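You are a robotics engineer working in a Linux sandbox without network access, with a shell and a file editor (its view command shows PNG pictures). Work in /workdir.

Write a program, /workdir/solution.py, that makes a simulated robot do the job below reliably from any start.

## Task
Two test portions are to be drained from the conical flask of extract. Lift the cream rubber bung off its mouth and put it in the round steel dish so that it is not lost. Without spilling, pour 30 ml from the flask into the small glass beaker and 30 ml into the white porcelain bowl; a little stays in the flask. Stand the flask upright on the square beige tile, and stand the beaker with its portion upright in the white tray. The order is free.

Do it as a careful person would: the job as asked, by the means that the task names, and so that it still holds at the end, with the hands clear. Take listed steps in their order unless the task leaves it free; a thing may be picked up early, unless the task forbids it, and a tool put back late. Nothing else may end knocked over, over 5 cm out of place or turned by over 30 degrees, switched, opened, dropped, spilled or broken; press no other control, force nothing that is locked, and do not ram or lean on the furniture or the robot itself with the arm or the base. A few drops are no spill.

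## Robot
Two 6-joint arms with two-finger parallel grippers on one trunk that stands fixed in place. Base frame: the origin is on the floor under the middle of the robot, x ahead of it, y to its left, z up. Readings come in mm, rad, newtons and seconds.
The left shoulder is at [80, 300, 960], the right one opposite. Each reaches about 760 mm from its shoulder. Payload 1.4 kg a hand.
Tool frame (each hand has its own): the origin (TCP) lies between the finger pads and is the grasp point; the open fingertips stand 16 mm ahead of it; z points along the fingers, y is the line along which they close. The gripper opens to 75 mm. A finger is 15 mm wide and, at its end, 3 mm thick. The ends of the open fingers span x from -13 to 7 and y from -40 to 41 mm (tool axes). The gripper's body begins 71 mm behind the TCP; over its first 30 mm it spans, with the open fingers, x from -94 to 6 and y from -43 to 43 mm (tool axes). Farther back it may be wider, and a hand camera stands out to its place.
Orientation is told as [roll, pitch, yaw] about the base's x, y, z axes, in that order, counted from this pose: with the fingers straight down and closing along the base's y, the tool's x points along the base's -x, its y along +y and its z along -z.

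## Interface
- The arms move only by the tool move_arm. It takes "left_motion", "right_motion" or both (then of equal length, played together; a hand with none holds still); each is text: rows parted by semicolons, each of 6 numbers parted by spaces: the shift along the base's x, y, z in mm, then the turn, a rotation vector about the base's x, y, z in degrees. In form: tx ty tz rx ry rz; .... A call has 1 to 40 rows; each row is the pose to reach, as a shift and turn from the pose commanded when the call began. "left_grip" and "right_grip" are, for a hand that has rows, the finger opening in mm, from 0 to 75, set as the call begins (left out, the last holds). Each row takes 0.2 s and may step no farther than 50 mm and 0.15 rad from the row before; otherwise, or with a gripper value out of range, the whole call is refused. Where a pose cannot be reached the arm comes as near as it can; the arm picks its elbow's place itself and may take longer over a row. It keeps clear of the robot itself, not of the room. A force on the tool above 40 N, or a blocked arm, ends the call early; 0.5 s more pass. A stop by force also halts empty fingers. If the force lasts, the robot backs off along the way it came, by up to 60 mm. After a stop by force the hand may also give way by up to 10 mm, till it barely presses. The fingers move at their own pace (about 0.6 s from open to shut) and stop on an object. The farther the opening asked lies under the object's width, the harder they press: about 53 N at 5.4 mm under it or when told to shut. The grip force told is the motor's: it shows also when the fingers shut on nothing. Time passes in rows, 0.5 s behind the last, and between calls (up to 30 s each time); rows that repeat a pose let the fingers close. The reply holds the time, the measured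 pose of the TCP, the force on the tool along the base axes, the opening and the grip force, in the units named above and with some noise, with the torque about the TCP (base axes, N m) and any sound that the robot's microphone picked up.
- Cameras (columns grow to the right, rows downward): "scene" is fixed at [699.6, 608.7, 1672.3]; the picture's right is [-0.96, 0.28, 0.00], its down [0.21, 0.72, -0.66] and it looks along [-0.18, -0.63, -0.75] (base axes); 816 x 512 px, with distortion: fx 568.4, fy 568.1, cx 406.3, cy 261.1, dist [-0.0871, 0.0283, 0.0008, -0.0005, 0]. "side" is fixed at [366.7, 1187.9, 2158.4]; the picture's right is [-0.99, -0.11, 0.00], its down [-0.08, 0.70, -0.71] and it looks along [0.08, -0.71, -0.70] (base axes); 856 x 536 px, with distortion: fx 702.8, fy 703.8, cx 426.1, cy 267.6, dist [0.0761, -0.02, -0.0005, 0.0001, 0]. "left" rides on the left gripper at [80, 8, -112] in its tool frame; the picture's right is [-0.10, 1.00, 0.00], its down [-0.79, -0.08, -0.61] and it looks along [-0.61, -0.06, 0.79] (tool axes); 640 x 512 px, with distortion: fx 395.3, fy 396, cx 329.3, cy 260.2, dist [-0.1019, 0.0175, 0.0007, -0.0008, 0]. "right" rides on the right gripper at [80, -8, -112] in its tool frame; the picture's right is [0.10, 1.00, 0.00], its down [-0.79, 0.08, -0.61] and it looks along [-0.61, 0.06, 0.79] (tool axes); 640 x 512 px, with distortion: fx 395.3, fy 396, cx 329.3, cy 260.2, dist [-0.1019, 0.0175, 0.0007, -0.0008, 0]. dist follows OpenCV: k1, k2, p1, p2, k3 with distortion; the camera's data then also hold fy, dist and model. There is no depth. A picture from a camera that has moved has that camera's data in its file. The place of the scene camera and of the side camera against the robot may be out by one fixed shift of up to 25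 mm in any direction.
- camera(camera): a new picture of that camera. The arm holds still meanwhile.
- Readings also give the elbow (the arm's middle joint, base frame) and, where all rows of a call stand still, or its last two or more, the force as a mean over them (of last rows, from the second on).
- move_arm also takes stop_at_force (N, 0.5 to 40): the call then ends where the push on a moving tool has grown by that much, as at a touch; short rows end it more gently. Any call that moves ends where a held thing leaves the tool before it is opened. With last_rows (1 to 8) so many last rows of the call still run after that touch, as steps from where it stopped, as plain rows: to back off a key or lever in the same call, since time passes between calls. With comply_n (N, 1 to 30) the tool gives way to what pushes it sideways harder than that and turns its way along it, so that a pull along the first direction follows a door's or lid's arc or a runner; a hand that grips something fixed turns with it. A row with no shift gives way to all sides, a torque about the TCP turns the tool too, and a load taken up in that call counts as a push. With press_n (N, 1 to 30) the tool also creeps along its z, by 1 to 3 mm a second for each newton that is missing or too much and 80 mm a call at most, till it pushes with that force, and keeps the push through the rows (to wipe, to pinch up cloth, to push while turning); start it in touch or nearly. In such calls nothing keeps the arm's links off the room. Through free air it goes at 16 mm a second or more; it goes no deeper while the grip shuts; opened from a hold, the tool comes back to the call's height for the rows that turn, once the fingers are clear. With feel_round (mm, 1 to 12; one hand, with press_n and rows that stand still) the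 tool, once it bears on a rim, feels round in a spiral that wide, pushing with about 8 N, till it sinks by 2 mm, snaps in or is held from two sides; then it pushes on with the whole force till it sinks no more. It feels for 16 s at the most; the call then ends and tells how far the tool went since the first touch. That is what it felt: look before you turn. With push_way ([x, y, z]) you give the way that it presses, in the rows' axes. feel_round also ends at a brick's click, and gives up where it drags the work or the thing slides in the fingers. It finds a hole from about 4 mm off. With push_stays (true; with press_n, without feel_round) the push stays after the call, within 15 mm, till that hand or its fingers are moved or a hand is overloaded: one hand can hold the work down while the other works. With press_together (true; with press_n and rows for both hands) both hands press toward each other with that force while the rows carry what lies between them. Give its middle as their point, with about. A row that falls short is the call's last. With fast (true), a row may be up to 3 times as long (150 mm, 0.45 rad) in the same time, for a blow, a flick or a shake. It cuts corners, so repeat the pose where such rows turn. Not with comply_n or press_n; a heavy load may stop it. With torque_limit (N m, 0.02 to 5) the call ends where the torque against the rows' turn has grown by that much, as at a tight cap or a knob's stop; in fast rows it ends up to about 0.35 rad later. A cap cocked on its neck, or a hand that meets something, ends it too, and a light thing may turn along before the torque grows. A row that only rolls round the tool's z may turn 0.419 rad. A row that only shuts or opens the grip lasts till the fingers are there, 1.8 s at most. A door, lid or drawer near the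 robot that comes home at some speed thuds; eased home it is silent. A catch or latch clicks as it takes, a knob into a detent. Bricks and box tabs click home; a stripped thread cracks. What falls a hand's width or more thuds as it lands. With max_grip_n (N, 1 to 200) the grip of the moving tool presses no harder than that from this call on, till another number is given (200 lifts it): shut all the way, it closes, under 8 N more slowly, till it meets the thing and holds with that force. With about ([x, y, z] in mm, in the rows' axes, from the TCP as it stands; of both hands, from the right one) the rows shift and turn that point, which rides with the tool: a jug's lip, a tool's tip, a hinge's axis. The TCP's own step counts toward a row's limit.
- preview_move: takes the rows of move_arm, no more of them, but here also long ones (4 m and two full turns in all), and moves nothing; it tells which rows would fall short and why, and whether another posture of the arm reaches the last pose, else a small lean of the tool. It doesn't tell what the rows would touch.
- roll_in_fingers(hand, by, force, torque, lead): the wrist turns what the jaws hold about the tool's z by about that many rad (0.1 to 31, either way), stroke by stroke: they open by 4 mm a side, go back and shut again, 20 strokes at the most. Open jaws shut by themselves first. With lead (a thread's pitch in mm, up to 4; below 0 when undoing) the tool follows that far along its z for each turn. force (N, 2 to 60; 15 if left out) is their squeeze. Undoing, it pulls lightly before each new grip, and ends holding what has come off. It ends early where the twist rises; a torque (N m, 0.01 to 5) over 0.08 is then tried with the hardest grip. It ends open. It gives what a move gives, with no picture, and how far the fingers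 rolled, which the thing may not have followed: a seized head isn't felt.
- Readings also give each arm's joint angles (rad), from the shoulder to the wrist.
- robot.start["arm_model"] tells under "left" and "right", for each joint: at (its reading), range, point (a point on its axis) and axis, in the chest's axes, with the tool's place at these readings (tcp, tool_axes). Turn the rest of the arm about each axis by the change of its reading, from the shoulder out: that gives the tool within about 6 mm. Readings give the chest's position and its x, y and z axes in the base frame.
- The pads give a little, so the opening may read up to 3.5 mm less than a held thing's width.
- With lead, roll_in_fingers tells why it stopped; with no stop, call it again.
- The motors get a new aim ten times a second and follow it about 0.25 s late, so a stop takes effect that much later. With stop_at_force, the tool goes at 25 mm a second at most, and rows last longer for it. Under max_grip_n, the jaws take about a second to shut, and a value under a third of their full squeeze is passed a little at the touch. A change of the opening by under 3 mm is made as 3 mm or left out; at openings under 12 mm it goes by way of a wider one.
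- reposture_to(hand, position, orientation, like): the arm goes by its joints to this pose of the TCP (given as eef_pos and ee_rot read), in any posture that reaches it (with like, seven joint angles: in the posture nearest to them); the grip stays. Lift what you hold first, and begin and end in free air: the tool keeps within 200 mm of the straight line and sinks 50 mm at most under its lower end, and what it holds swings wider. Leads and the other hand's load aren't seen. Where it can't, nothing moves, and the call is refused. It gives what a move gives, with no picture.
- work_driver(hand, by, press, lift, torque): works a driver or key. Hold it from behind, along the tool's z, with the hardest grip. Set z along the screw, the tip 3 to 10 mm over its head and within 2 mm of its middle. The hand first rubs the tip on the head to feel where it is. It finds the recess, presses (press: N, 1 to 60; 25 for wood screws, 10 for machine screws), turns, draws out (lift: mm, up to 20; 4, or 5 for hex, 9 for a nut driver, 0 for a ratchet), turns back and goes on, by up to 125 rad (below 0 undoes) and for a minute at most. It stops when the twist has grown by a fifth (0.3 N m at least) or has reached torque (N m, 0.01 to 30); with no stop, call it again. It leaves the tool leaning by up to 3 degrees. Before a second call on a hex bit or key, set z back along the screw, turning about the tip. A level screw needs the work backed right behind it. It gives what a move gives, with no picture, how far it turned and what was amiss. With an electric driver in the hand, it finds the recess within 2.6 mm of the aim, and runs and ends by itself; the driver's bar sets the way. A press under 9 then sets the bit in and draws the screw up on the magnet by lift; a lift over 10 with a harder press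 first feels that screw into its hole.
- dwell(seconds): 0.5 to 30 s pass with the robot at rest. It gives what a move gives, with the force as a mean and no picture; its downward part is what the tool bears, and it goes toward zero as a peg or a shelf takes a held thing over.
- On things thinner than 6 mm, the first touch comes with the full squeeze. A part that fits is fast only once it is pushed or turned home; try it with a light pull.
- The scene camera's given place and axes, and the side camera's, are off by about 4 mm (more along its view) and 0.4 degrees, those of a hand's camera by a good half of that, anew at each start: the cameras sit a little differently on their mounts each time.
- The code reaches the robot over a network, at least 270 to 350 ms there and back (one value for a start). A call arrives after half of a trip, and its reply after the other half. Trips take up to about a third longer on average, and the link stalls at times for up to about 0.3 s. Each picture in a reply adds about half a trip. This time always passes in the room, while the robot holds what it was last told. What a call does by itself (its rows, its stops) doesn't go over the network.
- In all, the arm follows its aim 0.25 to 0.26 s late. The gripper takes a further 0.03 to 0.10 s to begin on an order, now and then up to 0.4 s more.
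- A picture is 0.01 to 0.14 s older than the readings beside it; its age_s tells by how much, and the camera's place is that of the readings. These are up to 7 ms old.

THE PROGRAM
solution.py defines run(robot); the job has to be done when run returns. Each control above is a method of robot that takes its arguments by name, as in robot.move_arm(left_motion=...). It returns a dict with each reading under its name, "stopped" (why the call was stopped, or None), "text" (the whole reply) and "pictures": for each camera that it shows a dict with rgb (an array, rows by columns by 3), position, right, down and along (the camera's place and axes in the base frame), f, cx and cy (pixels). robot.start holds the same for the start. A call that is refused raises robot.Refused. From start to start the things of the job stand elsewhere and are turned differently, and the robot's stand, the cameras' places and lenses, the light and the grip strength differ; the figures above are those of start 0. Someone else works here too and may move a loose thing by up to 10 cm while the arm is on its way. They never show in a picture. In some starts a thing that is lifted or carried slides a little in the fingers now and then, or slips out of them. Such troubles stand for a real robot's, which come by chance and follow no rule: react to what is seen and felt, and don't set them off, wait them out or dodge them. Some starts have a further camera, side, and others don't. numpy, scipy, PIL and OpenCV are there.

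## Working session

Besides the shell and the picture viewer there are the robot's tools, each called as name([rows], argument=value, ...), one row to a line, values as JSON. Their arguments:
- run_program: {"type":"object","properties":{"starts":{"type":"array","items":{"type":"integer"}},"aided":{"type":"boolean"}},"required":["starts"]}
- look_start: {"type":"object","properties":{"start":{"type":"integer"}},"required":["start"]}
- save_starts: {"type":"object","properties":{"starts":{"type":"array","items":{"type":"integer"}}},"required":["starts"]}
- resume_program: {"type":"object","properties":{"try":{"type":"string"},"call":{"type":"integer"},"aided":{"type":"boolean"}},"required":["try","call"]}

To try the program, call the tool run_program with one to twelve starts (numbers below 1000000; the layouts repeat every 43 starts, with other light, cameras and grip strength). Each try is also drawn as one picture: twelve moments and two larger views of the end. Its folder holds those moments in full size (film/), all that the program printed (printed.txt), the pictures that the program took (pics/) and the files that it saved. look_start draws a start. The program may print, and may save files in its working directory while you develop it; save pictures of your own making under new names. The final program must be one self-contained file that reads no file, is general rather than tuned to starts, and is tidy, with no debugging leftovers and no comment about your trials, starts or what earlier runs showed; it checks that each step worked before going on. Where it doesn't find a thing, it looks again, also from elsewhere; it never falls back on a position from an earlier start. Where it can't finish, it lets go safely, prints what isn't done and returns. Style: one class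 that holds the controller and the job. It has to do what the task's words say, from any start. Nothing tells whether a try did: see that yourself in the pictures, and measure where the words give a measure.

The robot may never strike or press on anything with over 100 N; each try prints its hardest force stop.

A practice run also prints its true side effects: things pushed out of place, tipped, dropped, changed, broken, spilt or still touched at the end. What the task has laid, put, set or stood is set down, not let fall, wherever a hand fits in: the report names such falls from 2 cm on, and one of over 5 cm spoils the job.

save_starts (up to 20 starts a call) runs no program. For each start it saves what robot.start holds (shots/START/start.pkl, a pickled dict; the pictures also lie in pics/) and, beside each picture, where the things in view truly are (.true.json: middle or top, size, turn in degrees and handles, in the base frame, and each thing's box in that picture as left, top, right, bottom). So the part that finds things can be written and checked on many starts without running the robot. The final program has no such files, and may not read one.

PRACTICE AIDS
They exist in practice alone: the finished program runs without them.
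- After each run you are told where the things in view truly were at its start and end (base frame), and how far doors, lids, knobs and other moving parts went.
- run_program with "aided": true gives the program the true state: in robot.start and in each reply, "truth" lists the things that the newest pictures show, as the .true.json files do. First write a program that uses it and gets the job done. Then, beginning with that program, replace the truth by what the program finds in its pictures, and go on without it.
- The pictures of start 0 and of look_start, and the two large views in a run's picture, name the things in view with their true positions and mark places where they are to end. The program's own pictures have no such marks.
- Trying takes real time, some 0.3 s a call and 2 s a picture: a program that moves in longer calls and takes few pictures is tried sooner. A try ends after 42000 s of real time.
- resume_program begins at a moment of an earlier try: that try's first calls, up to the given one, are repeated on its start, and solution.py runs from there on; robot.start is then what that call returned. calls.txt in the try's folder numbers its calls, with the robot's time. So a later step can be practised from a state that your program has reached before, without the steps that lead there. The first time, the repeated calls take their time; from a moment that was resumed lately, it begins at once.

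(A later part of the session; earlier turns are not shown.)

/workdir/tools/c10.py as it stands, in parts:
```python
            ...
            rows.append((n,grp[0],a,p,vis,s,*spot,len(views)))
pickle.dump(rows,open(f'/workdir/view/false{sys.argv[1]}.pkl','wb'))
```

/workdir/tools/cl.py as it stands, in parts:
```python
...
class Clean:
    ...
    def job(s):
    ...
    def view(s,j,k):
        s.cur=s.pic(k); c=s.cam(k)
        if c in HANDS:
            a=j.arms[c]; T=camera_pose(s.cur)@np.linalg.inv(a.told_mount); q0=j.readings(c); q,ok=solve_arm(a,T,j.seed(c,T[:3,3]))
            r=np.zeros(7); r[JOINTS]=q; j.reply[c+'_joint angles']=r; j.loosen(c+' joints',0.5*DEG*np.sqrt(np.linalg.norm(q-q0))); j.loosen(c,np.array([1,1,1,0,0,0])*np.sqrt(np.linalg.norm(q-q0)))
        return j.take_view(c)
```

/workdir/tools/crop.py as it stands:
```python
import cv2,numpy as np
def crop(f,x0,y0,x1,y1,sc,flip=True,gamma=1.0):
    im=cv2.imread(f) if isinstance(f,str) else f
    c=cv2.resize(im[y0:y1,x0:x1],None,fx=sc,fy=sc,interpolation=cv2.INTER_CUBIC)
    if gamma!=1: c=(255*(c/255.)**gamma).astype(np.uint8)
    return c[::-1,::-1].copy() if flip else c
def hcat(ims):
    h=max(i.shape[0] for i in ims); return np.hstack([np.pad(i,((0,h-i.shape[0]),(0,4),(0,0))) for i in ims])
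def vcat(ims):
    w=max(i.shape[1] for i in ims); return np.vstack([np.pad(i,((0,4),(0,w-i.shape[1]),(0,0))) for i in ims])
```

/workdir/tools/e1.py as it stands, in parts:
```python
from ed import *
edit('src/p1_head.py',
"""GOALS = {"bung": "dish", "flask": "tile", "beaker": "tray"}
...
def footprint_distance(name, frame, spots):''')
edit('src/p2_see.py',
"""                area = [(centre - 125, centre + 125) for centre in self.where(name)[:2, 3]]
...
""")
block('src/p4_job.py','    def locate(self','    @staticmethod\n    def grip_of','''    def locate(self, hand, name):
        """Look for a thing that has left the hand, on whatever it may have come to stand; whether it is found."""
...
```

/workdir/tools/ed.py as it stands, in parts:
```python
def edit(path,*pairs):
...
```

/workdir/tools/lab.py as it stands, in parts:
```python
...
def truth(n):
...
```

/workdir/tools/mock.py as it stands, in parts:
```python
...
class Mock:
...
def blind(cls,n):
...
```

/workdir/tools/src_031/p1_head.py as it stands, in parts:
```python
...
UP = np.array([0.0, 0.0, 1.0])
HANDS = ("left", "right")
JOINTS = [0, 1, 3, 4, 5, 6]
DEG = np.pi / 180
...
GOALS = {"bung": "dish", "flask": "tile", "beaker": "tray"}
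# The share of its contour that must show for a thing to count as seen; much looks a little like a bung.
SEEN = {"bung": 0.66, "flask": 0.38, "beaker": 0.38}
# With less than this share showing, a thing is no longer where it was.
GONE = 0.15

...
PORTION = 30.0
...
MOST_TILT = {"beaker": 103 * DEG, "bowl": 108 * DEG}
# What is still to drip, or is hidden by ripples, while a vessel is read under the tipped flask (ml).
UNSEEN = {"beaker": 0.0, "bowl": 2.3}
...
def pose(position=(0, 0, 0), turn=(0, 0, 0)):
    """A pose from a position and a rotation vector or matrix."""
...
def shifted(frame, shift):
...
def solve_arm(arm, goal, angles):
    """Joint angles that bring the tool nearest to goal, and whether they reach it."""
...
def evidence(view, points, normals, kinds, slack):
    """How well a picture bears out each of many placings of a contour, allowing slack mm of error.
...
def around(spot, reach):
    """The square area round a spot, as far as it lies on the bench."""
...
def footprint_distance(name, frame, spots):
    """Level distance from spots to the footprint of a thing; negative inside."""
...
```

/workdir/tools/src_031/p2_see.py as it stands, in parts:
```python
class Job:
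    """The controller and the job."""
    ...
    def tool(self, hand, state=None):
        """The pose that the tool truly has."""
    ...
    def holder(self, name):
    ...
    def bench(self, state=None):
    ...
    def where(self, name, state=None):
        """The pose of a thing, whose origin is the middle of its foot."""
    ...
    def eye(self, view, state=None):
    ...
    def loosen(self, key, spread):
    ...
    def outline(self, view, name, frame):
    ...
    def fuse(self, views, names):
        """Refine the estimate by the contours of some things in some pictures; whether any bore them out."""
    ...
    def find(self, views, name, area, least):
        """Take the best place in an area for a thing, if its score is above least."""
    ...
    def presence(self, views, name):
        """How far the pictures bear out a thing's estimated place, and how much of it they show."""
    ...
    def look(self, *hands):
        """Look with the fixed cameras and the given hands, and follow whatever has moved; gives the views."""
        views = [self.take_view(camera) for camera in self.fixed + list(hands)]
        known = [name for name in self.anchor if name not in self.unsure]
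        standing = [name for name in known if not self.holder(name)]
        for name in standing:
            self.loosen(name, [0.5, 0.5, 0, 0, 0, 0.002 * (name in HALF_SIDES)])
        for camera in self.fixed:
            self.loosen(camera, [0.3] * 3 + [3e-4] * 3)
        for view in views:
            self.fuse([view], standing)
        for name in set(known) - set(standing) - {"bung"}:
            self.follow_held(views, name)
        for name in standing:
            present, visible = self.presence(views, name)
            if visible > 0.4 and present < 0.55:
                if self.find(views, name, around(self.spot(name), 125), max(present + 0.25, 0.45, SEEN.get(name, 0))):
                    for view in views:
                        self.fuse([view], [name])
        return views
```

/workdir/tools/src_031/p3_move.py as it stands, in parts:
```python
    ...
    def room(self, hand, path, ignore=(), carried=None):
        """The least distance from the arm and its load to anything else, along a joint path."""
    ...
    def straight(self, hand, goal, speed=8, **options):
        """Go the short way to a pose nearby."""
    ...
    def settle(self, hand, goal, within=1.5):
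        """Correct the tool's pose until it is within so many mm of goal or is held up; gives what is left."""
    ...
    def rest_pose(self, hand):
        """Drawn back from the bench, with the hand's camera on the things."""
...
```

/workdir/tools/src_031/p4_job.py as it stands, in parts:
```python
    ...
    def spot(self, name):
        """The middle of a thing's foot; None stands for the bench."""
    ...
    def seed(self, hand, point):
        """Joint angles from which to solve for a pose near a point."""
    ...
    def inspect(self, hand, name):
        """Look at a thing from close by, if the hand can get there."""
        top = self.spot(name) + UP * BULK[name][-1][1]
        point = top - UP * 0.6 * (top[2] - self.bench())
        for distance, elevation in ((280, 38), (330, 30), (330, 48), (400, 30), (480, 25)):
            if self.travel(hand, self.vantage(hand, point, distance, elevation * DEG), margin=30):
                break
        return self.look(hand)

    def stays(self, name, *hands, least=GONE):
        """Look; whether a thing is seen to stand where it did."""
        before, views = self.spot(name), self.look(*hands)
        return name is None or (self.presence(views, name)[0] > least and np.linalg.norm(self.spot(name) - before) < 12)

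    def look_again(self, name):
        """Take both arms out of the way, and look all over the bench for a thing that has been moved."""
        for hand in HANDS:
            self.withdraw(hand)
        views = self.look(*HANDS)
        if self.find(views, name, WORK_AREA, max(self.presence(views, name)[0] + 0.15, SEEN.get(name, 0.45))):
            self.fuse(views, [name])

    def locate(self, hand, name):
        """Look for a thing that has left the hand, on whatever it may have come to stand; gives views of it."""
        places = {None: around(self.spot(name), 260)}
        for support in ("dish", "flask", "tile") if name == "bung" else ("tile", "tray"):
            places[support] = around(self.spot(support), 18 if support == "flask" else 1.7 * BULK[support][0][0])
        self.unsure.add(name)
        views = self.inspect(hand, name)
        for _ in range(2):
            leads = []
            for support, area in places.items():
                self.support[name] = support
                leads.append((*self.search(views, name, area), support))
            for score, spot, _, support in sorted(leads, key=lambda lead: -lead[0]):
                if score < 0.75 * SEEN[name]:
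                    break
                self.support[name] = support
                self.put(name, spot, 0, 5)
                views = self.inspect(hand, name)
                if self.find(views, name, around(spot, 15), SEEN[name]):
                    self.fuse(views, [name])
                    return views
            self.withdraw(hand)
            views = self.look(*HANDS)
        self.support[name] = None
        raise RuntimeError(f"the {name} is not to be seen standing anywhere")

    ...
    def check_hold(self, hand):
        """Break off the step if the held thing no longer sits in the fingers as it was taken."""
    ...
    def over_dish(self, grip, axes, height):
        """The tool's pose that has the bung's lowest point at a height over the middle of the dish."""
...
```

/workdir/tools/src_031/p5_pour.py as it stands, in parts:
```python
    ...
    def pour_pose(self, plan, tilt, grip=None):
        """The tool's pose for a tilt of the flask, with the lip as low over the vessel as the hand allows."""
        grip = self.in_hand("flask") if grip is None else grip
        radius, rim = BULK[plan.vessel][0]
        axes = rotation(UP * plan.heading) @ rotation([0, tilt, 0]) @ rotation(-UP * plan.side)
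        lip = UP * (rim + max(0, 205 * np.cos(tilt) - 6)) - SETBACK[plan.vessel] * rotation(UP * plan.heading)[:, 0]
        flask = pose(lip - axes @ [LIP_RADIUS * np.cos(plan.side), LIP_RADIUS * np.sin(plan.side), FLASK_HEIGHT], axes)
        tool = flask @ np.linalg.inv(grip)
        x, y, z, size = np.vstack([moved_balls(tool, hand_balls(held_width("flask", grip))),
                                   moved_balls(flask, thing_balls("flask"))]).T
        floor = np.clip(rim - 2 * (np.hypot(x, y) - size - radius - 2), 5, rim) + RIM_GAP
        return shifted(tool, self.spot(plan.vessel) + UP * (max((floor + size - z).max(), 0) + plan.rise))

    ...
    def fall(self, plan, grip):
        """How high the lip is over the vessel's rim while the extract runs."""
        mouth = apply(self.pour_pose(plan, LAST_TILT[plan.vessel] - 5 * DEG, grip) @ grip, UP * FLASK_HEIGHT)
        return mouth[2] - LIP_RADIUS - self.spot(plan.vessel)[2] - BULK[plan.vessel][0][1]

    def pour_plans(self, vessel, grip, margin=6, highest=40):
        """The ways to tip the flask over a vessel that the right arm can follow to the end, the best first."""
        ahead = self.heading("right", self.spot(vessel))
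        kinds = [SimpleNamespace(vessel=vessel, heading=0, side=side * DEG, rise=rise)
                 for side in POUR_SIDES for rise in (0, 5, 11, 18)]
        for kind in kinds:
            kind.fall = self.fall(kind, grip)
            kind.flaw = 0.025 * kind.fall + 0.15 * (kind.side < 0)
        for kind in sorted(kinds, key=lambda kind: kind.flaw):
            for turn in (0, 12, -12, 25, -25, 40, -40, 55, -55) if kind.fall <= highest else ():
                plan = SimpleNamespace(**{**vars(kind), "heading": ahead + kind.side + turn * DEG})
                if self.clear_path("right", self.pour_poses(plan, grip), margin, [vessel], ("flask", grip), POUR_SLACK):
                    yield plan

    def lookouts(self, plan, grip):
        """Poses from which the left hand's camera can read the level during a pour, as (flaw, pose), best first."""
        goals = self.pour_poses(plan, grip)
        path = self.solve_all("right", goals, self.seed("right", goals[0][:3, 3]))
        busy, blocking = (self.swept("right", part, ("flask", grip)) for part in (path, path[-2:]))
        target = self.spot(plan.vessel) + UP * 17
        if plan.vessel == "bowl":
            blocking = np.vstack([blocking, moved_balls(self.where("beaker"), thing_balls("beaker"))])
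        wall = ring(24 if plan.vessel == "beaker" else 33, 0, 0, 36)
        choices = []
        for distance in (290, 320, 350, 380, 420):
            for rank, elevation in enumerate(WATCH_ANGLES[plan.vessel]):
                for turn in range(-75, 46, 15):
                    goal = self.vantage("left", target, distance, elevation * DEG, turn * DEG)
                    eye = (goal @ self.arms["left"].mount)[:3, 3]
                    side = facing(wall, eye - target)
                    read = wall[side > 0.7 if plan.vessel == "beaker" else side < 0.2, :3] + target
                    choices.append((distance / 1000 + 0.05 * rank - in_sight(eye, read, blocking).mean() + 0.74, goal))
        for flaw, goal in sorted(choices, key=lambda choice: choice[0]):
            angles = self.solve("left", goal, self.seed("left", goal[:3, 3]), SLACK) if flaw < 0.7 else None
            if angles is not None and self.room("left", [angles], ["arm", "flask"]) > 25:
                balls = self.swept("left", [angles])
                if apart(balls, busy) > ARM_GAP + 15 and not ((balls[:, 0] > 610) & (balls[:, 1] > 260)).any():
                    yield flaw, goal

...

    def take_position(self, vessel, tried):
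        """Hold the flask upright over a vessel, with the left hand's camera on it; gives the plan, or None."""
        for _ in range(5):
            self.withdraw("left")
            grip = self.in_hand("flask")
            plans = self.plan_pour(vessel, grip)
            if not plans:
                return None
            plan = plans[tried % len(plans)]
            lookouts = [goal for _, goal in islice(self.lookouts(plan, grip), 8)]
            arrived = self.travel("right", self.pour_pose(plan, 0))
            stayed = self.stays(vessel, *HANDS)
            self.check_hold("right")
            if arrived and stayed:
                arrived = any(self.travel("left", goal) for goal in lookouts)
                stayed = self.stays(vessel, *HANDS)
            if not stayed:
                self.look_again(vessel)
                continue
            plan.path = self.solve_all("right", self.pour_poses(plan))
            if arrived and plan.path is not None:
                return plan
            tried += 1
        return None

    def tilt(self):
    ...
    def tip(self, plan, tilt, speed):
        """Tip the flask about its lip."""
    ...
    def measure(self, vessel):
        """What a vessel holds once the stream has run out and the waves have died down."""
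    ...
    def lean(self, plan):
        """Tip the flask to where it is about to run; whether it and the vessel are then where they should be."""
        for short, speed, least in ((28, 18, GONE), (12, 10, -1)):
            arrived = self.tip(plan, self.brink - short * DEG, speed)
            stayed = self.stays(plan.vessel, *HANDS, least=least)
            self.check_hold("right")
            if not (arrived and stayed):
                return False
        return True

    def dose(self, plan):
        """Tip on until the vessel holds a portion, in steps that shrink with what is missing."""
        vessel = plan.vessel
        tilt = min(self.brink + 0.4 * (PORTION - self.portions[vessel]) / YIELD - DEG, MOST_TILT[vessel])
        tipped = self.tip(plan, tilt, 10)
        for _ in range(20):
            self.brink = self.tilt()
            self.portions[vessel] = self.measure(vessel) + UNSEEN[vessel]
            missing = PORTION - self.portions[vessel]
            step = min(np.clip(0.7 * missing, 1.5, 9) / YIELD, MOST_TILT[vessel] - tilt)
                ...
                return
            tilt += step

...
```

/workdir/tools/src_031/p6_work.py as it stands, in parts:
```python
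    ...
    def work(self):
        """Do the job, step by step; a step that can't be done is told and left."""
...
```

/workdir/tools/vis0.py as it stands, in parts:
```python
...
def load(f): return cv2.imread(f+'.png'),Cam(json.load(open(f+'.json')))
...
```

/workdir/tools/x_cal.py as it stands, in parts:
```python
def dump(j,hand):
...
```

View /workdir/view/a.png

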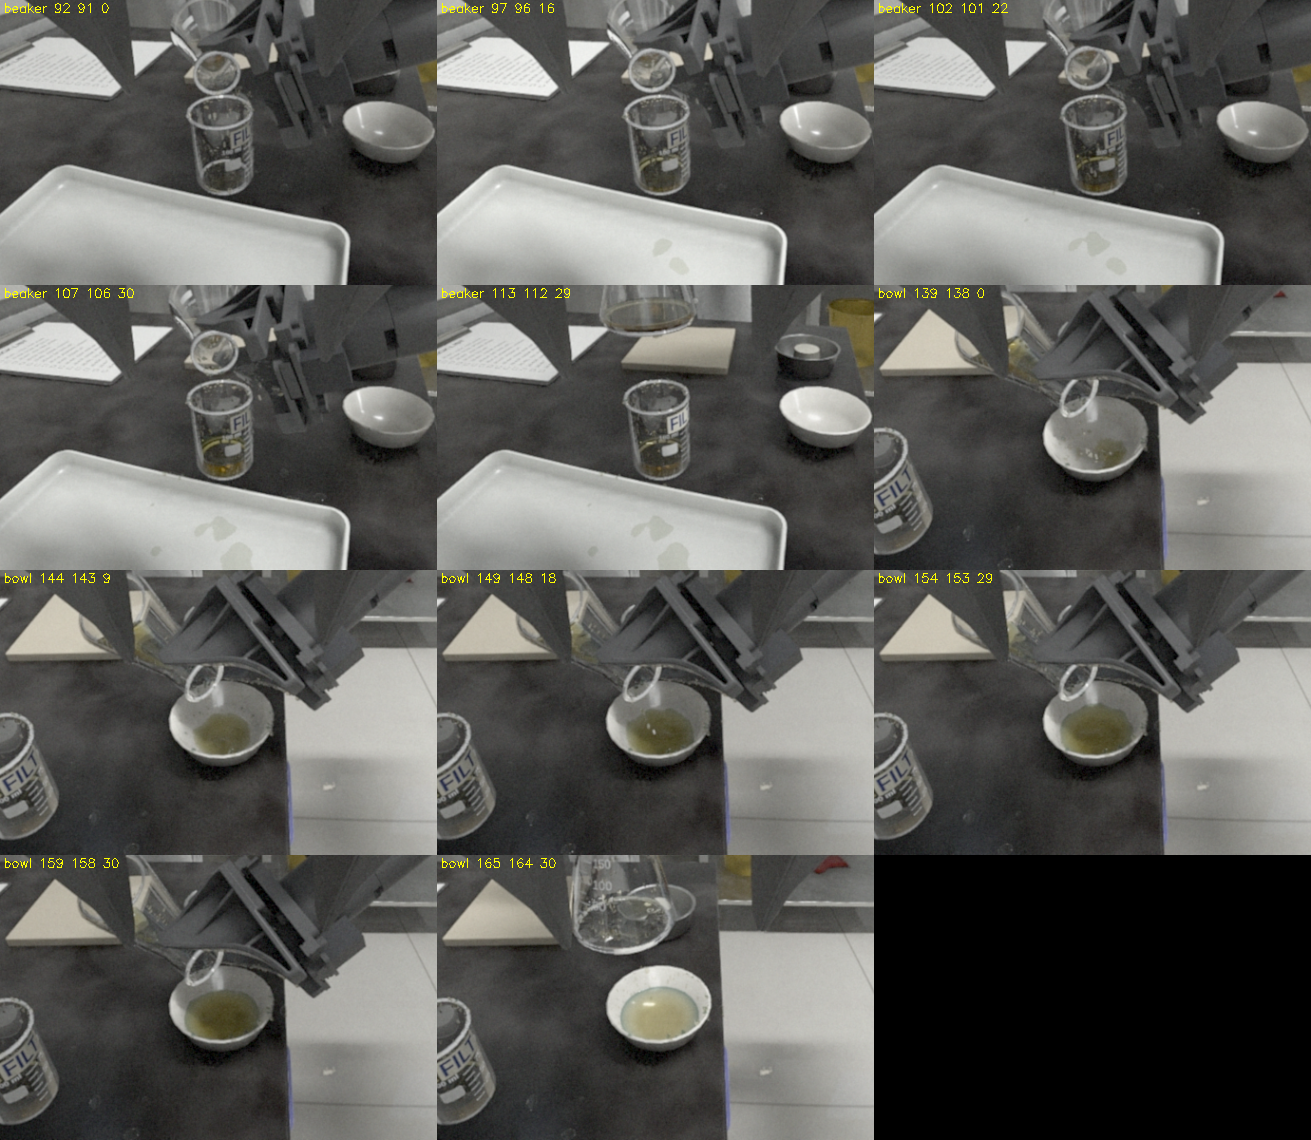

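```bash
cd /workdir/tools; python - <<'E'
import pickle,numpy as np
R=pickle.load(open('../view/falsea.pkl','rb'))+pickle.load(open('../view/falseb.pkl','rb'))
for n in sorted({x[0] for x in R}):
    print(n,' '.join('%d:%d/%d'%(x[1],100*x[3],100*x[5]) for x in R if x[0]==n and x[2]=='dish'))
E
cat ed.py; cat fin.sh
```

```text
1650 3:69/23 7:68/23 12:73/42 16:74/33 20:77/32 24:76/31 32:75/32 36:65/23 41:63/30 49:75/42 54:74/40 58:74/32 62:74/32 66:73/32 73:72/32 77:69/26 82:43/36 91:65/28 95:68/40 99:62/29 103:63/30 107:62/30 116:60/30 123:3/43 127:12/36 131:11/36
5523 3:73/20 8:77/26 12:65/29 16:67/28 20:67/24 26:79/22 30:68/35 35:44/31 44:67/19 48:67/25 52:50/38 56:21/29 60:19/30 67:66/28 71:55/23 76:48/20 81:43/33 86:26/38 118:58/23 123:53/27 128:40/24 133:30/33 170:74/23 175:76/20 183:76/22 188:69/21 192:58/25 196:57/24 200:59/24 206:60/27 210:75/15 215:71/24 222:78/16
12928 3:68/27 8:68/28 13:62/33 17:58/40 21:58/40 25:60/40 34:59/39 38:63/26 43:59/40 51:64/37 56:71/34 60:71/34 64:72/33 68:72/33 76:68/28 81:76/30 85:74/30 89:73/33 93:73/33 102:77/33 106:70/29 111:40/26 120:68/20 124:66/30 128:58/25 132:64/27 136:66/26 145:65/26 149:58/30 154:56/28 159:59/30 164:40/29 206:55/32 211:56/27 216:56/31 221:52/31 253:64/35 258:61/29 266:59/30 271:62/28 275:47/30 279:46/33 283:45/37 289:48/29 293:54/28 298:52/40 308:42/32
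20661 3:55/26 8:54/19 12:65/19 16:50/24 20:51/24 29:53/24 33:48/33 38:39/28 49:52/21 53:49/18 57:62/21 61:49/20 65:50/18 72:48/25 76:38/25 81:46/34 86:42/27 91:43/28 128:39/23 133:42/24 138:57/20 143:61/28 151:13/23 156:18/30 161:15/23 166:5/19 171:13/37 176:5/37 213:21/34 218:13/35 226:46/22 231:39/24 235:42/22 239:44/18 243:42/18 250:42/19 254:47/17 259:41/23 267:39/31
25292 3:65/16 8:72/29 12:73/28 16:62/36 20:70/40 28:79/29 32:61/21 37:42/40 47:64/19 51:66/29 55:-4/19 59:54/19 63:63/21 69:58/50 73:45/26 78:55/26 83:45/36 88:8/43 125:46/35 130:44/30 135:25/42 140:46/19 172:66/19 177:79/16 185:77/19 190:63/22 194:59/19 198:57/21 202:62/22 211:59/23 215:69/16 220:66/17 228:76/19
27804 3:65/19 7:66/19 12:75/17 16:67/28 20:67/29 24:67/24 32:66/19 37:75/17 41:67/35 45:68/36 49:67/24 55:72/38 62:75/26 66:73/16 70:68/20 74:64/22 79:63/22 83:52/21 87:71/27 91:74/28 100:61/28 104:57/27 109:38/30 120:66/19 124:66/16 128:56/27 132:54/38 136:58/39 145:61/32 149:62/17 154:64/23 159:63/27 164:53/26 201:54/27 206:61/29 211:38/46 216:7/20 236:60/49 240:36/42 245:0/27 260:62/47 264:36/41 269:-2/26 286:64/19 291:68/19 300:68/19 305:67/24 309:77/23 313:77/23 317:77/23 324:72/23 328:72/17 333:75/18 342:76/22
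43764 3:60/20 7:60/20 12:36/47 16:50/33 20:43/26 24:44/26 33:51/48 37:64/27 42:1/40 51:33/37 56:14/37 60:0/25 64:0/44 68:0/27 75:0/24 79:54/34 84:46/32 95:57/21 99:41/32 103:11/42 107:36/43 111:31/43 118:40/36 122:44/36 127:41/34 132:40/29 137:51/26 169:27/28 174:34/33 179:45/34 184:19/37 216:50/29 221:51/44 228:51/26 233:50/27 237:48/27 241:45/23 245:49/23 251:51/31 255:55/21 260:49/27 269:50/27
43849 3:42/26 7:42/24 12:17/47 16:29/36 20:27/36 24:27/39 30:38/36 34:46/29 39:0/52 48:0/51 53:5/58 57:6/27 61:6/27 65:6/30 74:5/28 78:34/22 83:5/34 94:31/25 98:36/49 102:37/34 106:39/33 110:38/39 119:39/26 123:28/50 128:14/51 133:17/35 138:3/47 175:26/38 180:35/36 185:7/39 190:11/37 222:32/44 227:51/45 237:32/36 242:29/47 246:30/42 250:33/47 254:31/51 263:29/44 267:18/41 272:31/39 280:32/51
44852 3:75/16 8:85/12 12:87/11 16:85/10 20:84/11 27:84/10 31:72/22 36:43/19 45:59/10 49:71/11 53:67/11 57:63/15 61:62/13 67:67/11 71:74/14 76:72/16 81:75/16 86:73/18 118:70/24 123:41/25 128:59/19 133:78/23 170:73/19 175:69/20 184:69/16 189:56/21 193:64/22 197:76/22 201:76/21 209:72/20 213:74/14 218:76/18 227:76/19
66135 3:72/20 8:88/14 12:88/16 16:88/16 20:88/15 29:88/16 33:72/26 38:45/21 49:72/13 53:85/16 57:79/17 61:82/16 65:80/16 72:83/16 76:79/19 81:72/20 86:71/14 91:70/16 128:74/23 133:57/25 138:70/15 143:71/15 175:74/23 180:76/15 188:76/18 193:70/20 197:57/23 201:56/21 205:51/21 211:61/21 215:72/17 220:72/15 229:73/15
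68874 3:74/15 8:73/18 12:72/19 16:73/18 20:72/19 26:77/18 30:74/17 35:35/24 44:68/19 48:69/13 53:66/20 57:64/21 61:64/18 65:64/17 71:64/22 75:66/16 80:65/22 88:68/21 93:67/22 97:60/17 101:56/18 105:48/18 114:53/18 118:72/19 123:58/19 128:69/16 133:56/15 165:72/20 170:59/18 175:60/20 180:72/20 217:66/19 222:61/16 230:63/19 235:63/21 239:61/21 243:62/21 247:62/22 253:63/21 257:67/14 262:67/15 272:68/14
83218 3:63/18 7:63/18 12:68/20 16:72/21 20:72/21 24:72/22 33:72/21 37:67/17 42:62/19 50:61/26 55:69/27 59:67/31 63:67/31 67:66/27 76:67/29 80:48/23 85:40/25 94:66/25 98:67/27 102:66/28 106:61/27 110:60/27 119:64/27 123:61/25 128:64/24 133:57/29 138:58/24 175:62/23 180:65/23 185:63/30 190:59/20 227:60/25 232:66/28 242:69/24 247:64/25 251:63/26 255:67/24 259:69/24 268:68/22 272:67/19 277:68/20 285:69/21
def edit(path,*pairs):
    path='/workdir/'+path; s=open(path).read()
    for a,b in zip(pairs[::2],pairs[1::2]):
        assert s.count(a)==1,(s.count(a),a)
        s=s.replace(a,b)
    open(path,'w').write(s)
def block(path,start,end,text):
    path='/workdir/'+path; s=open(path).read(); a=s.index(start); b=s.index(end,a) if end else len(s); open(path,'w').write(s[:a]+text+s[b:])
cd /workdir; (cat src/p*.py; printf '\n\ndef run(robot):\n    Job(robot).work()\n') > solution.py
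```

```bash
cd /workdir/tools; export OMP_NUM_THREADS=1 OPENBLAS_NUM_THREADS=1; cat > c11.py <<'E'
from cl import *
rows=[]
def scan2(j,views,name,spots):
    height=j.bench(); middle=spots.mean(0); S,V=np.zeros((2,len(spots)))
    for view in views:
        undo=np.linalg.inv(j.eye(view)); points,normals,kinds=j.outline(view,name,undo@pose([*middle,height]))
        for first in range(0,len(spots),8000):
            part=slice(first,first+8000); a,b=evidence(view,(points+((spots[part]-middle)@undo[:3,:2].T)[:,None]).astype(np.float32),normals,kinds,1.5); S[part]+=a; V[part]+=b
    return S,V
for w in sys.argv[2:]:
    run,n=w.split('_start'); n=int(n)
    c=Clean(run,n); j=c.job(); j.capped=False; del j.anchor['flask']
    ks=sorted(c.file); groups=[]
    for k in ks:
        if c.cam(k)=='scene': groups.append([k])
        elif groups and groups[-1][-1]==k-1: groups[-1].append(k)
    for grp in groups:
        if c.rests and grp[0]>c.rests[0]: j.portions['beaker']=30
        if c.rests and grp[0]>c.rests[-1]: j.portions['bowl']=30; j.anchor.pop('beaker',None)
        cams=[c.cam(k) for k in grp]
        for h in HANDS:
            if h not in cams and not(c.rests and c.rests[0]<grp[0]<c.rests[-1]):
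                G=j.rest_pose(h); q,_=solve_arm(j.arms[h],G,j.seed(h,G[:3,3])); r=np.zeros(7); r[JOINTS]=q; j.reply[h+'_joint angles']=r
        V={k:c.view(j,k) for k in grp[::-1]}; views=[V[k] for k in grp]
        st=list(j.anchor)
        for a in st: j.loosen(a,[.5,.5,0,0,0,0])
        for cam in j.fixed: j.loosen(cam,[0.3]*3+[3e-4]*3)
        for v in views: j.fuse([v],st)
        for a in st:
            p,vis=j.presence(views,a)
            if vis>.4 and p<.55:
                b=j.spot(a)
                if j.find(views,a,around(j.spot(a),125),max(p+.25,.55 if a!='beaker' else .45)):
                    for v in views: j.fuse([v],[a])
                    print(n,grp[0],'MOVED',a,b.round(),j.spot(a).round(),'%.2f'%p,np.round(j.presence(views,a),2),flush=True); p,vis=j.presence(views,a)
            if a not in('bowl','dish'): continue
            spots=np.stack(np.meshgrid(*(np.arange(*s,2.) for s in around(j.spot(a),125))),-1).reshape(-1,2)
            for o in st: spots=spots[footprint_distance(o,j.where(o),spots)>(31 if o!=a else -28)]
            S,Vv=scan2(j,views,a,spots); keep=np.unique(np.r_[[np.argmax(S/(Vv+e)) for e in(.15,.3,.5,.8,1.2)],np.argmax(S/(Vv+.15)*(Vv>.8))])
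            rows.append(dict(n=n,k=grp[0],a=a,S=p*(vis+.15),V=vis,at=j.spot(a)[:2],cand=np.c_[S,Vv,spots][keep],cams=cams))
    pickle.dump(rows,open(f'/workdir/view/false{sys.argv[1]}.pkl','wb'))
E
ls ../shots | tr '\n' ' '; (timeout 575 python c11.py a $(cd ../runs; ls -d 031_*) > /tmp/a.txt 2>&1 &  timeout 575 python c11.py b $(cd ../runs; ls -d 029_*) > /tmp/b.txt 2>&1; wait); cat /tmp/a.txt /tmp/b.txt
```

```text
0 1 10 10613 11 12 12928 13 13192 13519 14 14957 15 16 1650 17 17827 18 19 2 20 20583 20661 21 22 23 24 24494 25 25292 25651 26 27 27499 27804 28 28217 29 29086 3 30 31 32 33 34 35 36 37 37760 38 38793 39 4 40 41 42 43503 43764 43849 44852 45618 5 50021 5523 6 60220 66135 68796 68854 68874 69404 7 8 80133 83218 9 10613 64 MOVED beaker [646. 106. 788.] [580.  97. 788.] -0.10 [0.77 3.  ]
10613 110 MOVED beaker [580.  97. 787.] [532.  73. 787.] -0.07 [0.67 3.  ]
```

```bash
cd /workdir/tools; python - <<'E'
import pickle,numpy as np
np.set_printoptions(suppress=True,linewidth=200)
R=pickle.load(open('../view/falsea.pkl','rb'))+pickle.load(open('../view/falseb.pkl','rb'))
print(len({r['n'] for r in R}))
R=[r for r in R if not(r['n']==1650 and r['k']>120) and not(r['n']==20661 and r['k']>150 and r['a']=='dish')]
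for a in('bowl','dish'):
    r=[x for x in R if x['a']==a and x['V']>.4]
    for e,th,minv in((.15,.45,0),(.15,.45,.8),(.15,.5,0),(.15,.5,.8),(.15,.55,0),(.15,.55,.8),(.5,.4,0),(.5,.45,0),(.8,.35,0),(.8,.4,0)):
        F=[];T=0
        for x in r:
            p=x['S']/(x['V']+.15); c=x['cand']; s=c[:,0]/(c[:,1]+e)*(c[:,1]>minv); s0=c[:,0]/(c[:,1]+.15)
            if p<.55 and s.max()>th-.03 and s0[s.argmax()]>p+.2: F.append((x['n'],x['k'],round(p,2),c[s.argmax()].round(2),x['at'].round()))
            T+=x['S']/(x['V']+e)>th and x['V']>minv
        print(a,e,th,minv,'near false',len(F),'true %.2f'%(T/len(r)),len(r))
        if th==.45 and e==.15 and minv==0:
            for f in F: print('    ',*f)
E
```

```text
24
bowl 0.15 0.45 0 near false 0 true 0.98 908
bowl 0.15 0.45 0.8 near false 0 true 0.96 908
bowl 0.15 0.5 0 near false 0 true 0.96 908
bowl 0.15 0.5 0.8 near false 0 true 0.95 908
bowl 0.15 0.55 0 near false 0 true 0.94 908
bowl 0.15 0.55 0.8 near false 0 true 0.93 908
bowl 0.5 0.4 0 near false 0 true 0.97 908
bowl 0.5 0.45 0 near false 0 true 0.94 908
bowl 0.8 0.35 0 near false 0 true 0.96 908
bowl 0.8 0.4 0 near false 0 true 0.91 908
dish 0.15 0.45 0 near false 2 true 0.84 863
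     43849 123 0.29 [   0.8     1.48  558.   -286.49] [ 477. -295.]
     43849 227 0.25 [   0.21    0.25  556.   -287.58] [ 476. -295.]
dish 0.15 0.45 0.8 near false 2 true 0.82 863
dish 0.15 0.5 0 near false 2 true 0.73 863
dish 0.15 0.5 0.8 near false 1 true 0.71 863
dish 0.15 0.55 0 near false 0 true 0.61 863
dish 0.15 0.55 0.8 near false 0 true 0.60 863
dish 0.5 0.4 0 near false 1 true 0.78 863
dish 0.5 0.45 0 near false 0 true 0.63 863
dish 0.8 0.35 0 near false 1 true 0.77 863
dish 0.8 0.4 0 near false 0 true 0.61 863
```

```bash
cd /workdir/tools; export OMP_NUM_THREADS=1 OPENBLAS_NUM_THREADS=1; python - <<'E'
import pickle,numpy as np
R=pickle.load(open('../view/falsea.pkl','rb'))+pickle.load(open('../view/falseb.pkl','rb'))
print(sorted(round(x['S']/(x['V']+.15),2) for x in R if x['a']=='bowl' and x['k']==3))
from ed import *
edit('src/p1_head.py','''# The share of its contour that must show for a thing to count as seen; much looks a little like a bung.
SEEN = {"bung": 0.66, "flask": 0.38, "beaker": 0.38}''','''# The share of its contour that must show for a thing to count as seen; much looks a little like a bung,
# and any pale patch a little like the bowl.
SEEN = {"bung": 0.66, "bowl": 0.55, "dish": 0.45, "tile": 0.45, "tray": 0.45, "flask": 0.38, "beaker": 0.38}''',
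'''# With less than this share showing, a thing is no longer where it was.
GONE = 0.15''','''# With less than this share showing, or when it is seen farther off than this, a thing is no longer where it was.
GONE, ASTRAY = 0.15, 12.0''',
'''# What is still to drip, or is hidden by ripples, while a vessel is read under the tipped flask (ml).''',
'''# What is still to drip, or is hidden by ripples, while a vessel is read during its main pour (ml).''')
edit('src/p2_see.py','SEEN.get(name, 0)','SEEN[name]')
edit('src/p4_job.py','SEEN.get(name, 0.45)','SEEN[name]',
'''    def stays(self, name, *hands, least=GONE):
        """Look; whether a thing is seen to stand where it did."""
        before, views = self.spot(name), self.look(*hands)
        return name is None or (self.presence(views, name)[0] > least and np.linalg.norm(self.spot(name) - before) < 12)
''','''    def stays(self, name, *hands, covered=False):
        """Look; whether a thing is seen where it stood or, if a hand covers it, at least nowhere else."""
        before, views = self.spot(name), self.look(*hands)
        shows = name is None or covered or self.presence(views, name)[0] > GONE
        return shows and np.linalg.norm(self.spot(name) - before) < ASTRAY
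''',
'''            self.look(hand)
            self.settle(hand, self.over_dish(grip, axes, 16))''','''            if not self.stays("dish", hand, covered=True):
                self.straight(hand, shifted(self.tool(hand), UP * 40))
                self.look_again("dish")
                continue
            self.settle(hand, self.over_dish(grip, axes, 16))''')
edit('src/p5_pour.py',
'return shifted(tool, self.spot(plan.vessel) + UP *','return shifted(tool, plan.spot + UP *',
'LIP_RADIUS - self.spot(plan.vessel)[2] -','LIP_RADIUS - plan.spot[2] -',
'SimpleNamespace(vessel=vessel, heading=0,','SimpleNamespace(vessel=vessel, spot=self.spot(vessel), heading=0,',
'target = self.spot(plan.vessel) + UP * 17','target = plan.spot + UP * 17',
'''    def take_position(self, vessel, tried):''','''    def on_target(self, plan, covered=False):
        """Look; whether the vessel stands where a plan has it. Only then is the plan's aim refined."""
        stayed = self.stays(plan.vessel, *HANDS, covered=covered)
        if not stayed or np.linalg.norm(self.spot(plan.vessel) - plan.spot) > ASTRAY:
            return False
        plan.spot = self.spot(plan.vessel)
        return True

    def take_position(self, vessel, tried):''',
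'''            stayed = self.stays(vessel, *HANDS)
            self.check_hold("right")''','''            stayed = self.on_target(plan)
            self.check_hold("right")''',
'''                stayed = self.stays(vessel, *HANDS)''','''                stayed = self.on_target(plan)''',
'''        for short, speed, least in ((28, 18, GONE), (12, 10, -1)):''','''        for short, speed, covered in ((28, 18, False), (12, 10, True)):''',
'''self.stays(plan.vessel, *HANDS, least=least)''','''self.on_target(plan, covered)''',
'''        tipped = self.tip(plan, tilt, 10)
''','''        unseen = UNSEEN[vessel] if self.portions[vessel] < 0.7 * PORTION else 0.0
        tipped = self.tip(plan, tilt, 10)
''',
'self.measure(vessel) + UNSEEN[vessel]','self.measure(vessel) + unseen')
E
cat > m10.py <<'E'
from mock import *
# the bowl's estimate jumps during the second lean and comes back at the next look
for n in map(int,sys.argv[1:]):
    r=Mock(n)
    class J(blind(Job,n)):
        jumped=0
        def look(s,*h):
            if s.jumped==1 and s.tilt()<.3: s.anchor['bowl']=s.true; s.jumped=2
            if not s.jumped and s.due==['bowl'] and s.holder('flask') and s.tilt()>75*DEG:
                s.true=s.anchor['bowl']; s.anchor['bowl']=shifted(s.true,[-100,50,0]); s.jumped=1
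            return [None]
        def run_path(s,h,path,speed=None,**o):
            if s.jumped==1 and h=='right':
                k=s.anchor['bowl']; s.anchor['bowl']=s.true; print(n,'room',round(s.room(h,path,['arm','bowl'])),round(s.room(h,path,['arm']))); s.anchor['bowl']=k
            return Job.run_path(s,h,path,speed,**o)
    J(r).work()
E
timeout 500 python m10.py 21 3 0; timeout 300 python m1.py 16 21 26 1; diff -r src_031 ../src
```

```text
[np.float64(0.83), np.float64(0.86), np.float64(0.88), np.float64(0.91), np.float64(0.92), np.float64(0.92), np.float64(0.94), np.float64(0.94), np.float64(0.95), np.float64(0.95), np.float64(0.95), np.float64(0.96), np.float64(0.96), np.float64(0.96), np.float64(0.96), np.float64(0.96), np.float64(0.96), np.float64(0.96), np.float64(0.96), np.float64(0.96), np.float64(0.96), np.float64(0.96), np.float64(0.96), np.float64(0.96)]
21 room 14 14
21 room 29 29
21 room 56 56
16 (116,8,3) Rfl>[735, -13] arr14s Rbu>dish arr1s (109,6,10) be(70,12,11|d379 e37 f0.12) bo(50,55,8|d319 e48 f0.06) Rfl>tile Lbe>tray done, with 30 ml in the beaker and 30 ml in the bowl  sim 327 real 24
21 Rbu>dish arr0s (108,5,26) be(40,40,7|d419 e37 f0.16) bo(50,55,10|d349 e35 f0.24) Rfl>tile Lbe>tray done, with 30 ml in the beaker and 30 ml in the bowl  sim 277 real 7
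26 (109,6,10) Rfl>[732, -14] arr9s Rbu>dish arr1s (108,5,18) be(70,12,14|d349 e33 f0.14) bo(50,40,7|d349 e47 f0.09) Rfl>tile Lbe>tray done, with 30 ml in the beaker and 30 ml in the bowl  sim 324 real 18
 1 Rbu>dish arr0s (108,5,18) be(40,40,5|d349 e33 f0.14) bo(50,55,7|d319 e47 f0.06) Rfl>tile Lbe>tray done, with 30 ml in the beaker and 30 ml in the bowl  sim 280 real 5
diff -r src_031/p1_head.py ../src/p1_head.py
39,42c39,43
< # The share of its contour that must show for a thing to count as seen; much looks a little like a bung.
< SEEN = {"bung": 0.66, "flask": 0.38, "beaker": 0.38}
< # With less than this share showing, a thing is no longer where it was.
< GONE = 0.15
---
> # The share of its contour that must show for a thing to count as seen; much looks a little like a bung,
> # and any pale patch a little like the bowl.
> SEEN = {"bung": 0.66, "bowl": 0.55, "dish": 0.45, "tile": 0.45, "tray": 0.45, "flask": 0.38, "beaker": 0.38}
> # With less than this share showing, or when it is seen farther off than this, a thing is no longer where it was.
> GONE, ASTRAY = 0.15, 12.0
79c80
< # What is still to drip, or is hidden by ripples, while a vessel is read under the tipped flask (ml).
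---
> # What is still to drip, or is hidden by ripples, while a vessel is read during its main pour (ml).
diff -r src_031/p2_see.py ../src/p2_see.py
386c386
<                 if self.find(views, name, around(self.spot(name), 125), max(present + 0.25, 0.45, SEEN.get(name, 0))):
---
>                 if self.find(views, name, around(self.spot(name), 125), max(present + 0.25, 0.45, SEEN[name])):
diff -r src_031/p4_job.py ../src/p4_job.py
33,34c33,34
<     def stays(self, name, *hands, least=GONE):
<         """Look; whether a thing is seen to stand where it did."""
---
>     def stays(self, name, *hands, covered=False):
>         """Look; whether a thing is seen where it stood or, if a hand covers it, at least nowhere else."""
36c36,37
<         return name is None or (self.presence(views, name)[0] > least and np.linalg.norm(self.spot(name) - before) < 12)
---
>         shows = name is None or covered or self.presence(views, name)[0] > GONE
>         return shows and np.linalg.norm(self.spot(name) - before) < ASTRAY
43c44
<         if self.find(views, name, WORK_AREA, max(self.presence(views, name)[0] + 0.15, SEEN.get(name, 0.45))):
---
>         if self.find(views, name, WORK_AREA, max(self.presence(views, name)[0] + 0.15, SEEN[name])):
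285c286,289
<             self.look(hand)
---
>             if not self.stays("dish", hand, covered=True):
>                 self.straight(hand, shifted(self.tool(hand), UP * 40))
>                 self.look_again("dish")
>                 continue
diff -r src_031/p5_pour.py ../src/p5_pour.py
15c15
<         return shifted(tool, self.spot(plan.vessel) + UP * (max((floor + size - z).max(), 0) + plan.rise))
---
>         return shifted(tool, plan.spot + UP * (max((floor + size - z).max(), 0) + plan.rise))
24c24
<         return mouth[2] - LIP_RADIUS - self.spot(plan.vessel)[2] - BULK[plan.vessel][0][1]
---
>         return mouth[2] - LIP_RADIUS - plan.spot[2] - BULK[plan.vessel][0][1]
29c29
<         kinds = [SimpleNamespace(vessel=vessel, heading=0, side=side * DEG, rise=rise)
---
>         kinds = [SimpleNamespace(vessel=vessel, spot=self.spot(vessel), heading=0, side=side * DEG, rise=rise)
45c45
<         target = self.spot(plan.vessel) + UP * 17
---
>         target = plan.spot + UP * 17
73a74,81
>     def on_target(self, plan, covered=False):
>         """Look; whether the vessel stands where a plan has it. Only then is the plan's aim refined."""
>         stayed = self.stays(plan.vessel, *HANDS, covered=covered)
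>         if not stayed or np.linalg.norm(self.spot(plan.vessel) - plan.spot) > ASTRAY:
>             return False
>         plan.spot = self.spot(plan.vessel)
>         return True
> 
85c93
<             stayed = self.stays(vessel, *HANDS)
---
>             stayed = self.on_target(plan)
89c97
<                 stayed = self.stays(vessel, *HANDS)
---
>                 stayed = self.on_target(plan)
146c154
<         for short, speed, least in ((28, 18, GONE), (12, 10, -1)):
---
>         for short, speed, covered in ((28, 18, False), (12, 10, True)):
148c156
<             stayed = self.stays(plan.vessel, *HANDS, least=least)
---
>             stayed = self.on_target(plan, covered)
157a166
>         unseen = UNSEEN[vessel] if self.portions[vessel] < 0.7 * PORTION else 0.0
161c170
<             self.portions[vessel] = self.measure(vessel) + UNSEEN[vessel]
---
>             self.portions[vessel] = self.measure(vessel) + unseenTraceback (most recent call last):
  File "/workdir/tools/m10.py", line 16, in <module>
    J(r).work()
    ~~~~~~~~~^^
  File "sol", line 1892, in work
  File "sol", line 1869, in share_out
  File "sol", line 1499, in carry
  File "sol", line 1491, in attempt
  File "sol", line 1499, in <lambda>
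  File "sol", line 1737, in drain
  File "sol", line 1737, in <genexpr>
  File "sol", line 1708, in pour
  File "sol", line 1626, in take_position
  File "sol", line 1231, in look_again
  File "sol", line 898, in find
  File "sol", line 885, in search
  File "sol", line 861, in scan
  File "sol", line 668, in eye
AttributeError: 'NoneType' object has no attribute 'camera'
```

```bash
cd /workdir/tools; export OMP_NUM_THREADS=1 OPENBLAS_NUM_THREADS=1; sed -i 's/^        jumped=0/        jumped=0\n        def look_again(s,n): [s.withdraw(h) for h in HANDS]/' m10.py; timeout 100 python m10.py 21 3 0; (timeout 470 python m1.py $(seq 0 2 42) > /tmp/a.txt 2>&1 & timeout 470 python m1.py $(seq 1 2 42) > /tmp/b.txt 2>&1; wait); cat /tmp/a.txt /tmp/b.txt | grep -c "done, with"; cat /tmp/a.txt /tmp/b.txt | grep -v "done, with"; cd ..; bash tools/fin.sh; python -m py_compile solution.py; awk 'length>120' solution.py; python -m pyflakes solution.py 2>&1 | head; python -c "
import random
print([(n,n%43) for n in (27276, 80285, 74954, 7755, 72551, 72713, 39253)+tuple(random.randrange(1000,99999) for _ in range(5))])"
```

```text
21 room 14 14
21 room 29 29
21 room 56 56
done, with 30 ml in the beaker and 30 ml in the bowl
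3 room 12 12
3 room 47 47
3 room 79 60
done, with 30 ml in the beaker and 29 ml in the bowl
0 room 17 17
0 room 50 50
0 room 93 60
done, with 30 ml in the beaker and 30 ml in the bowl
43
python3.13: No module named pyflakes
[(27276, 14), (80285, 4), (74954, 5), (7755, 15), (72551, 10), (72713, 0), (39253, 37), (65978, 16), (3703, 5), (88352, 30), (74679, 31), (3493, 10)]
```

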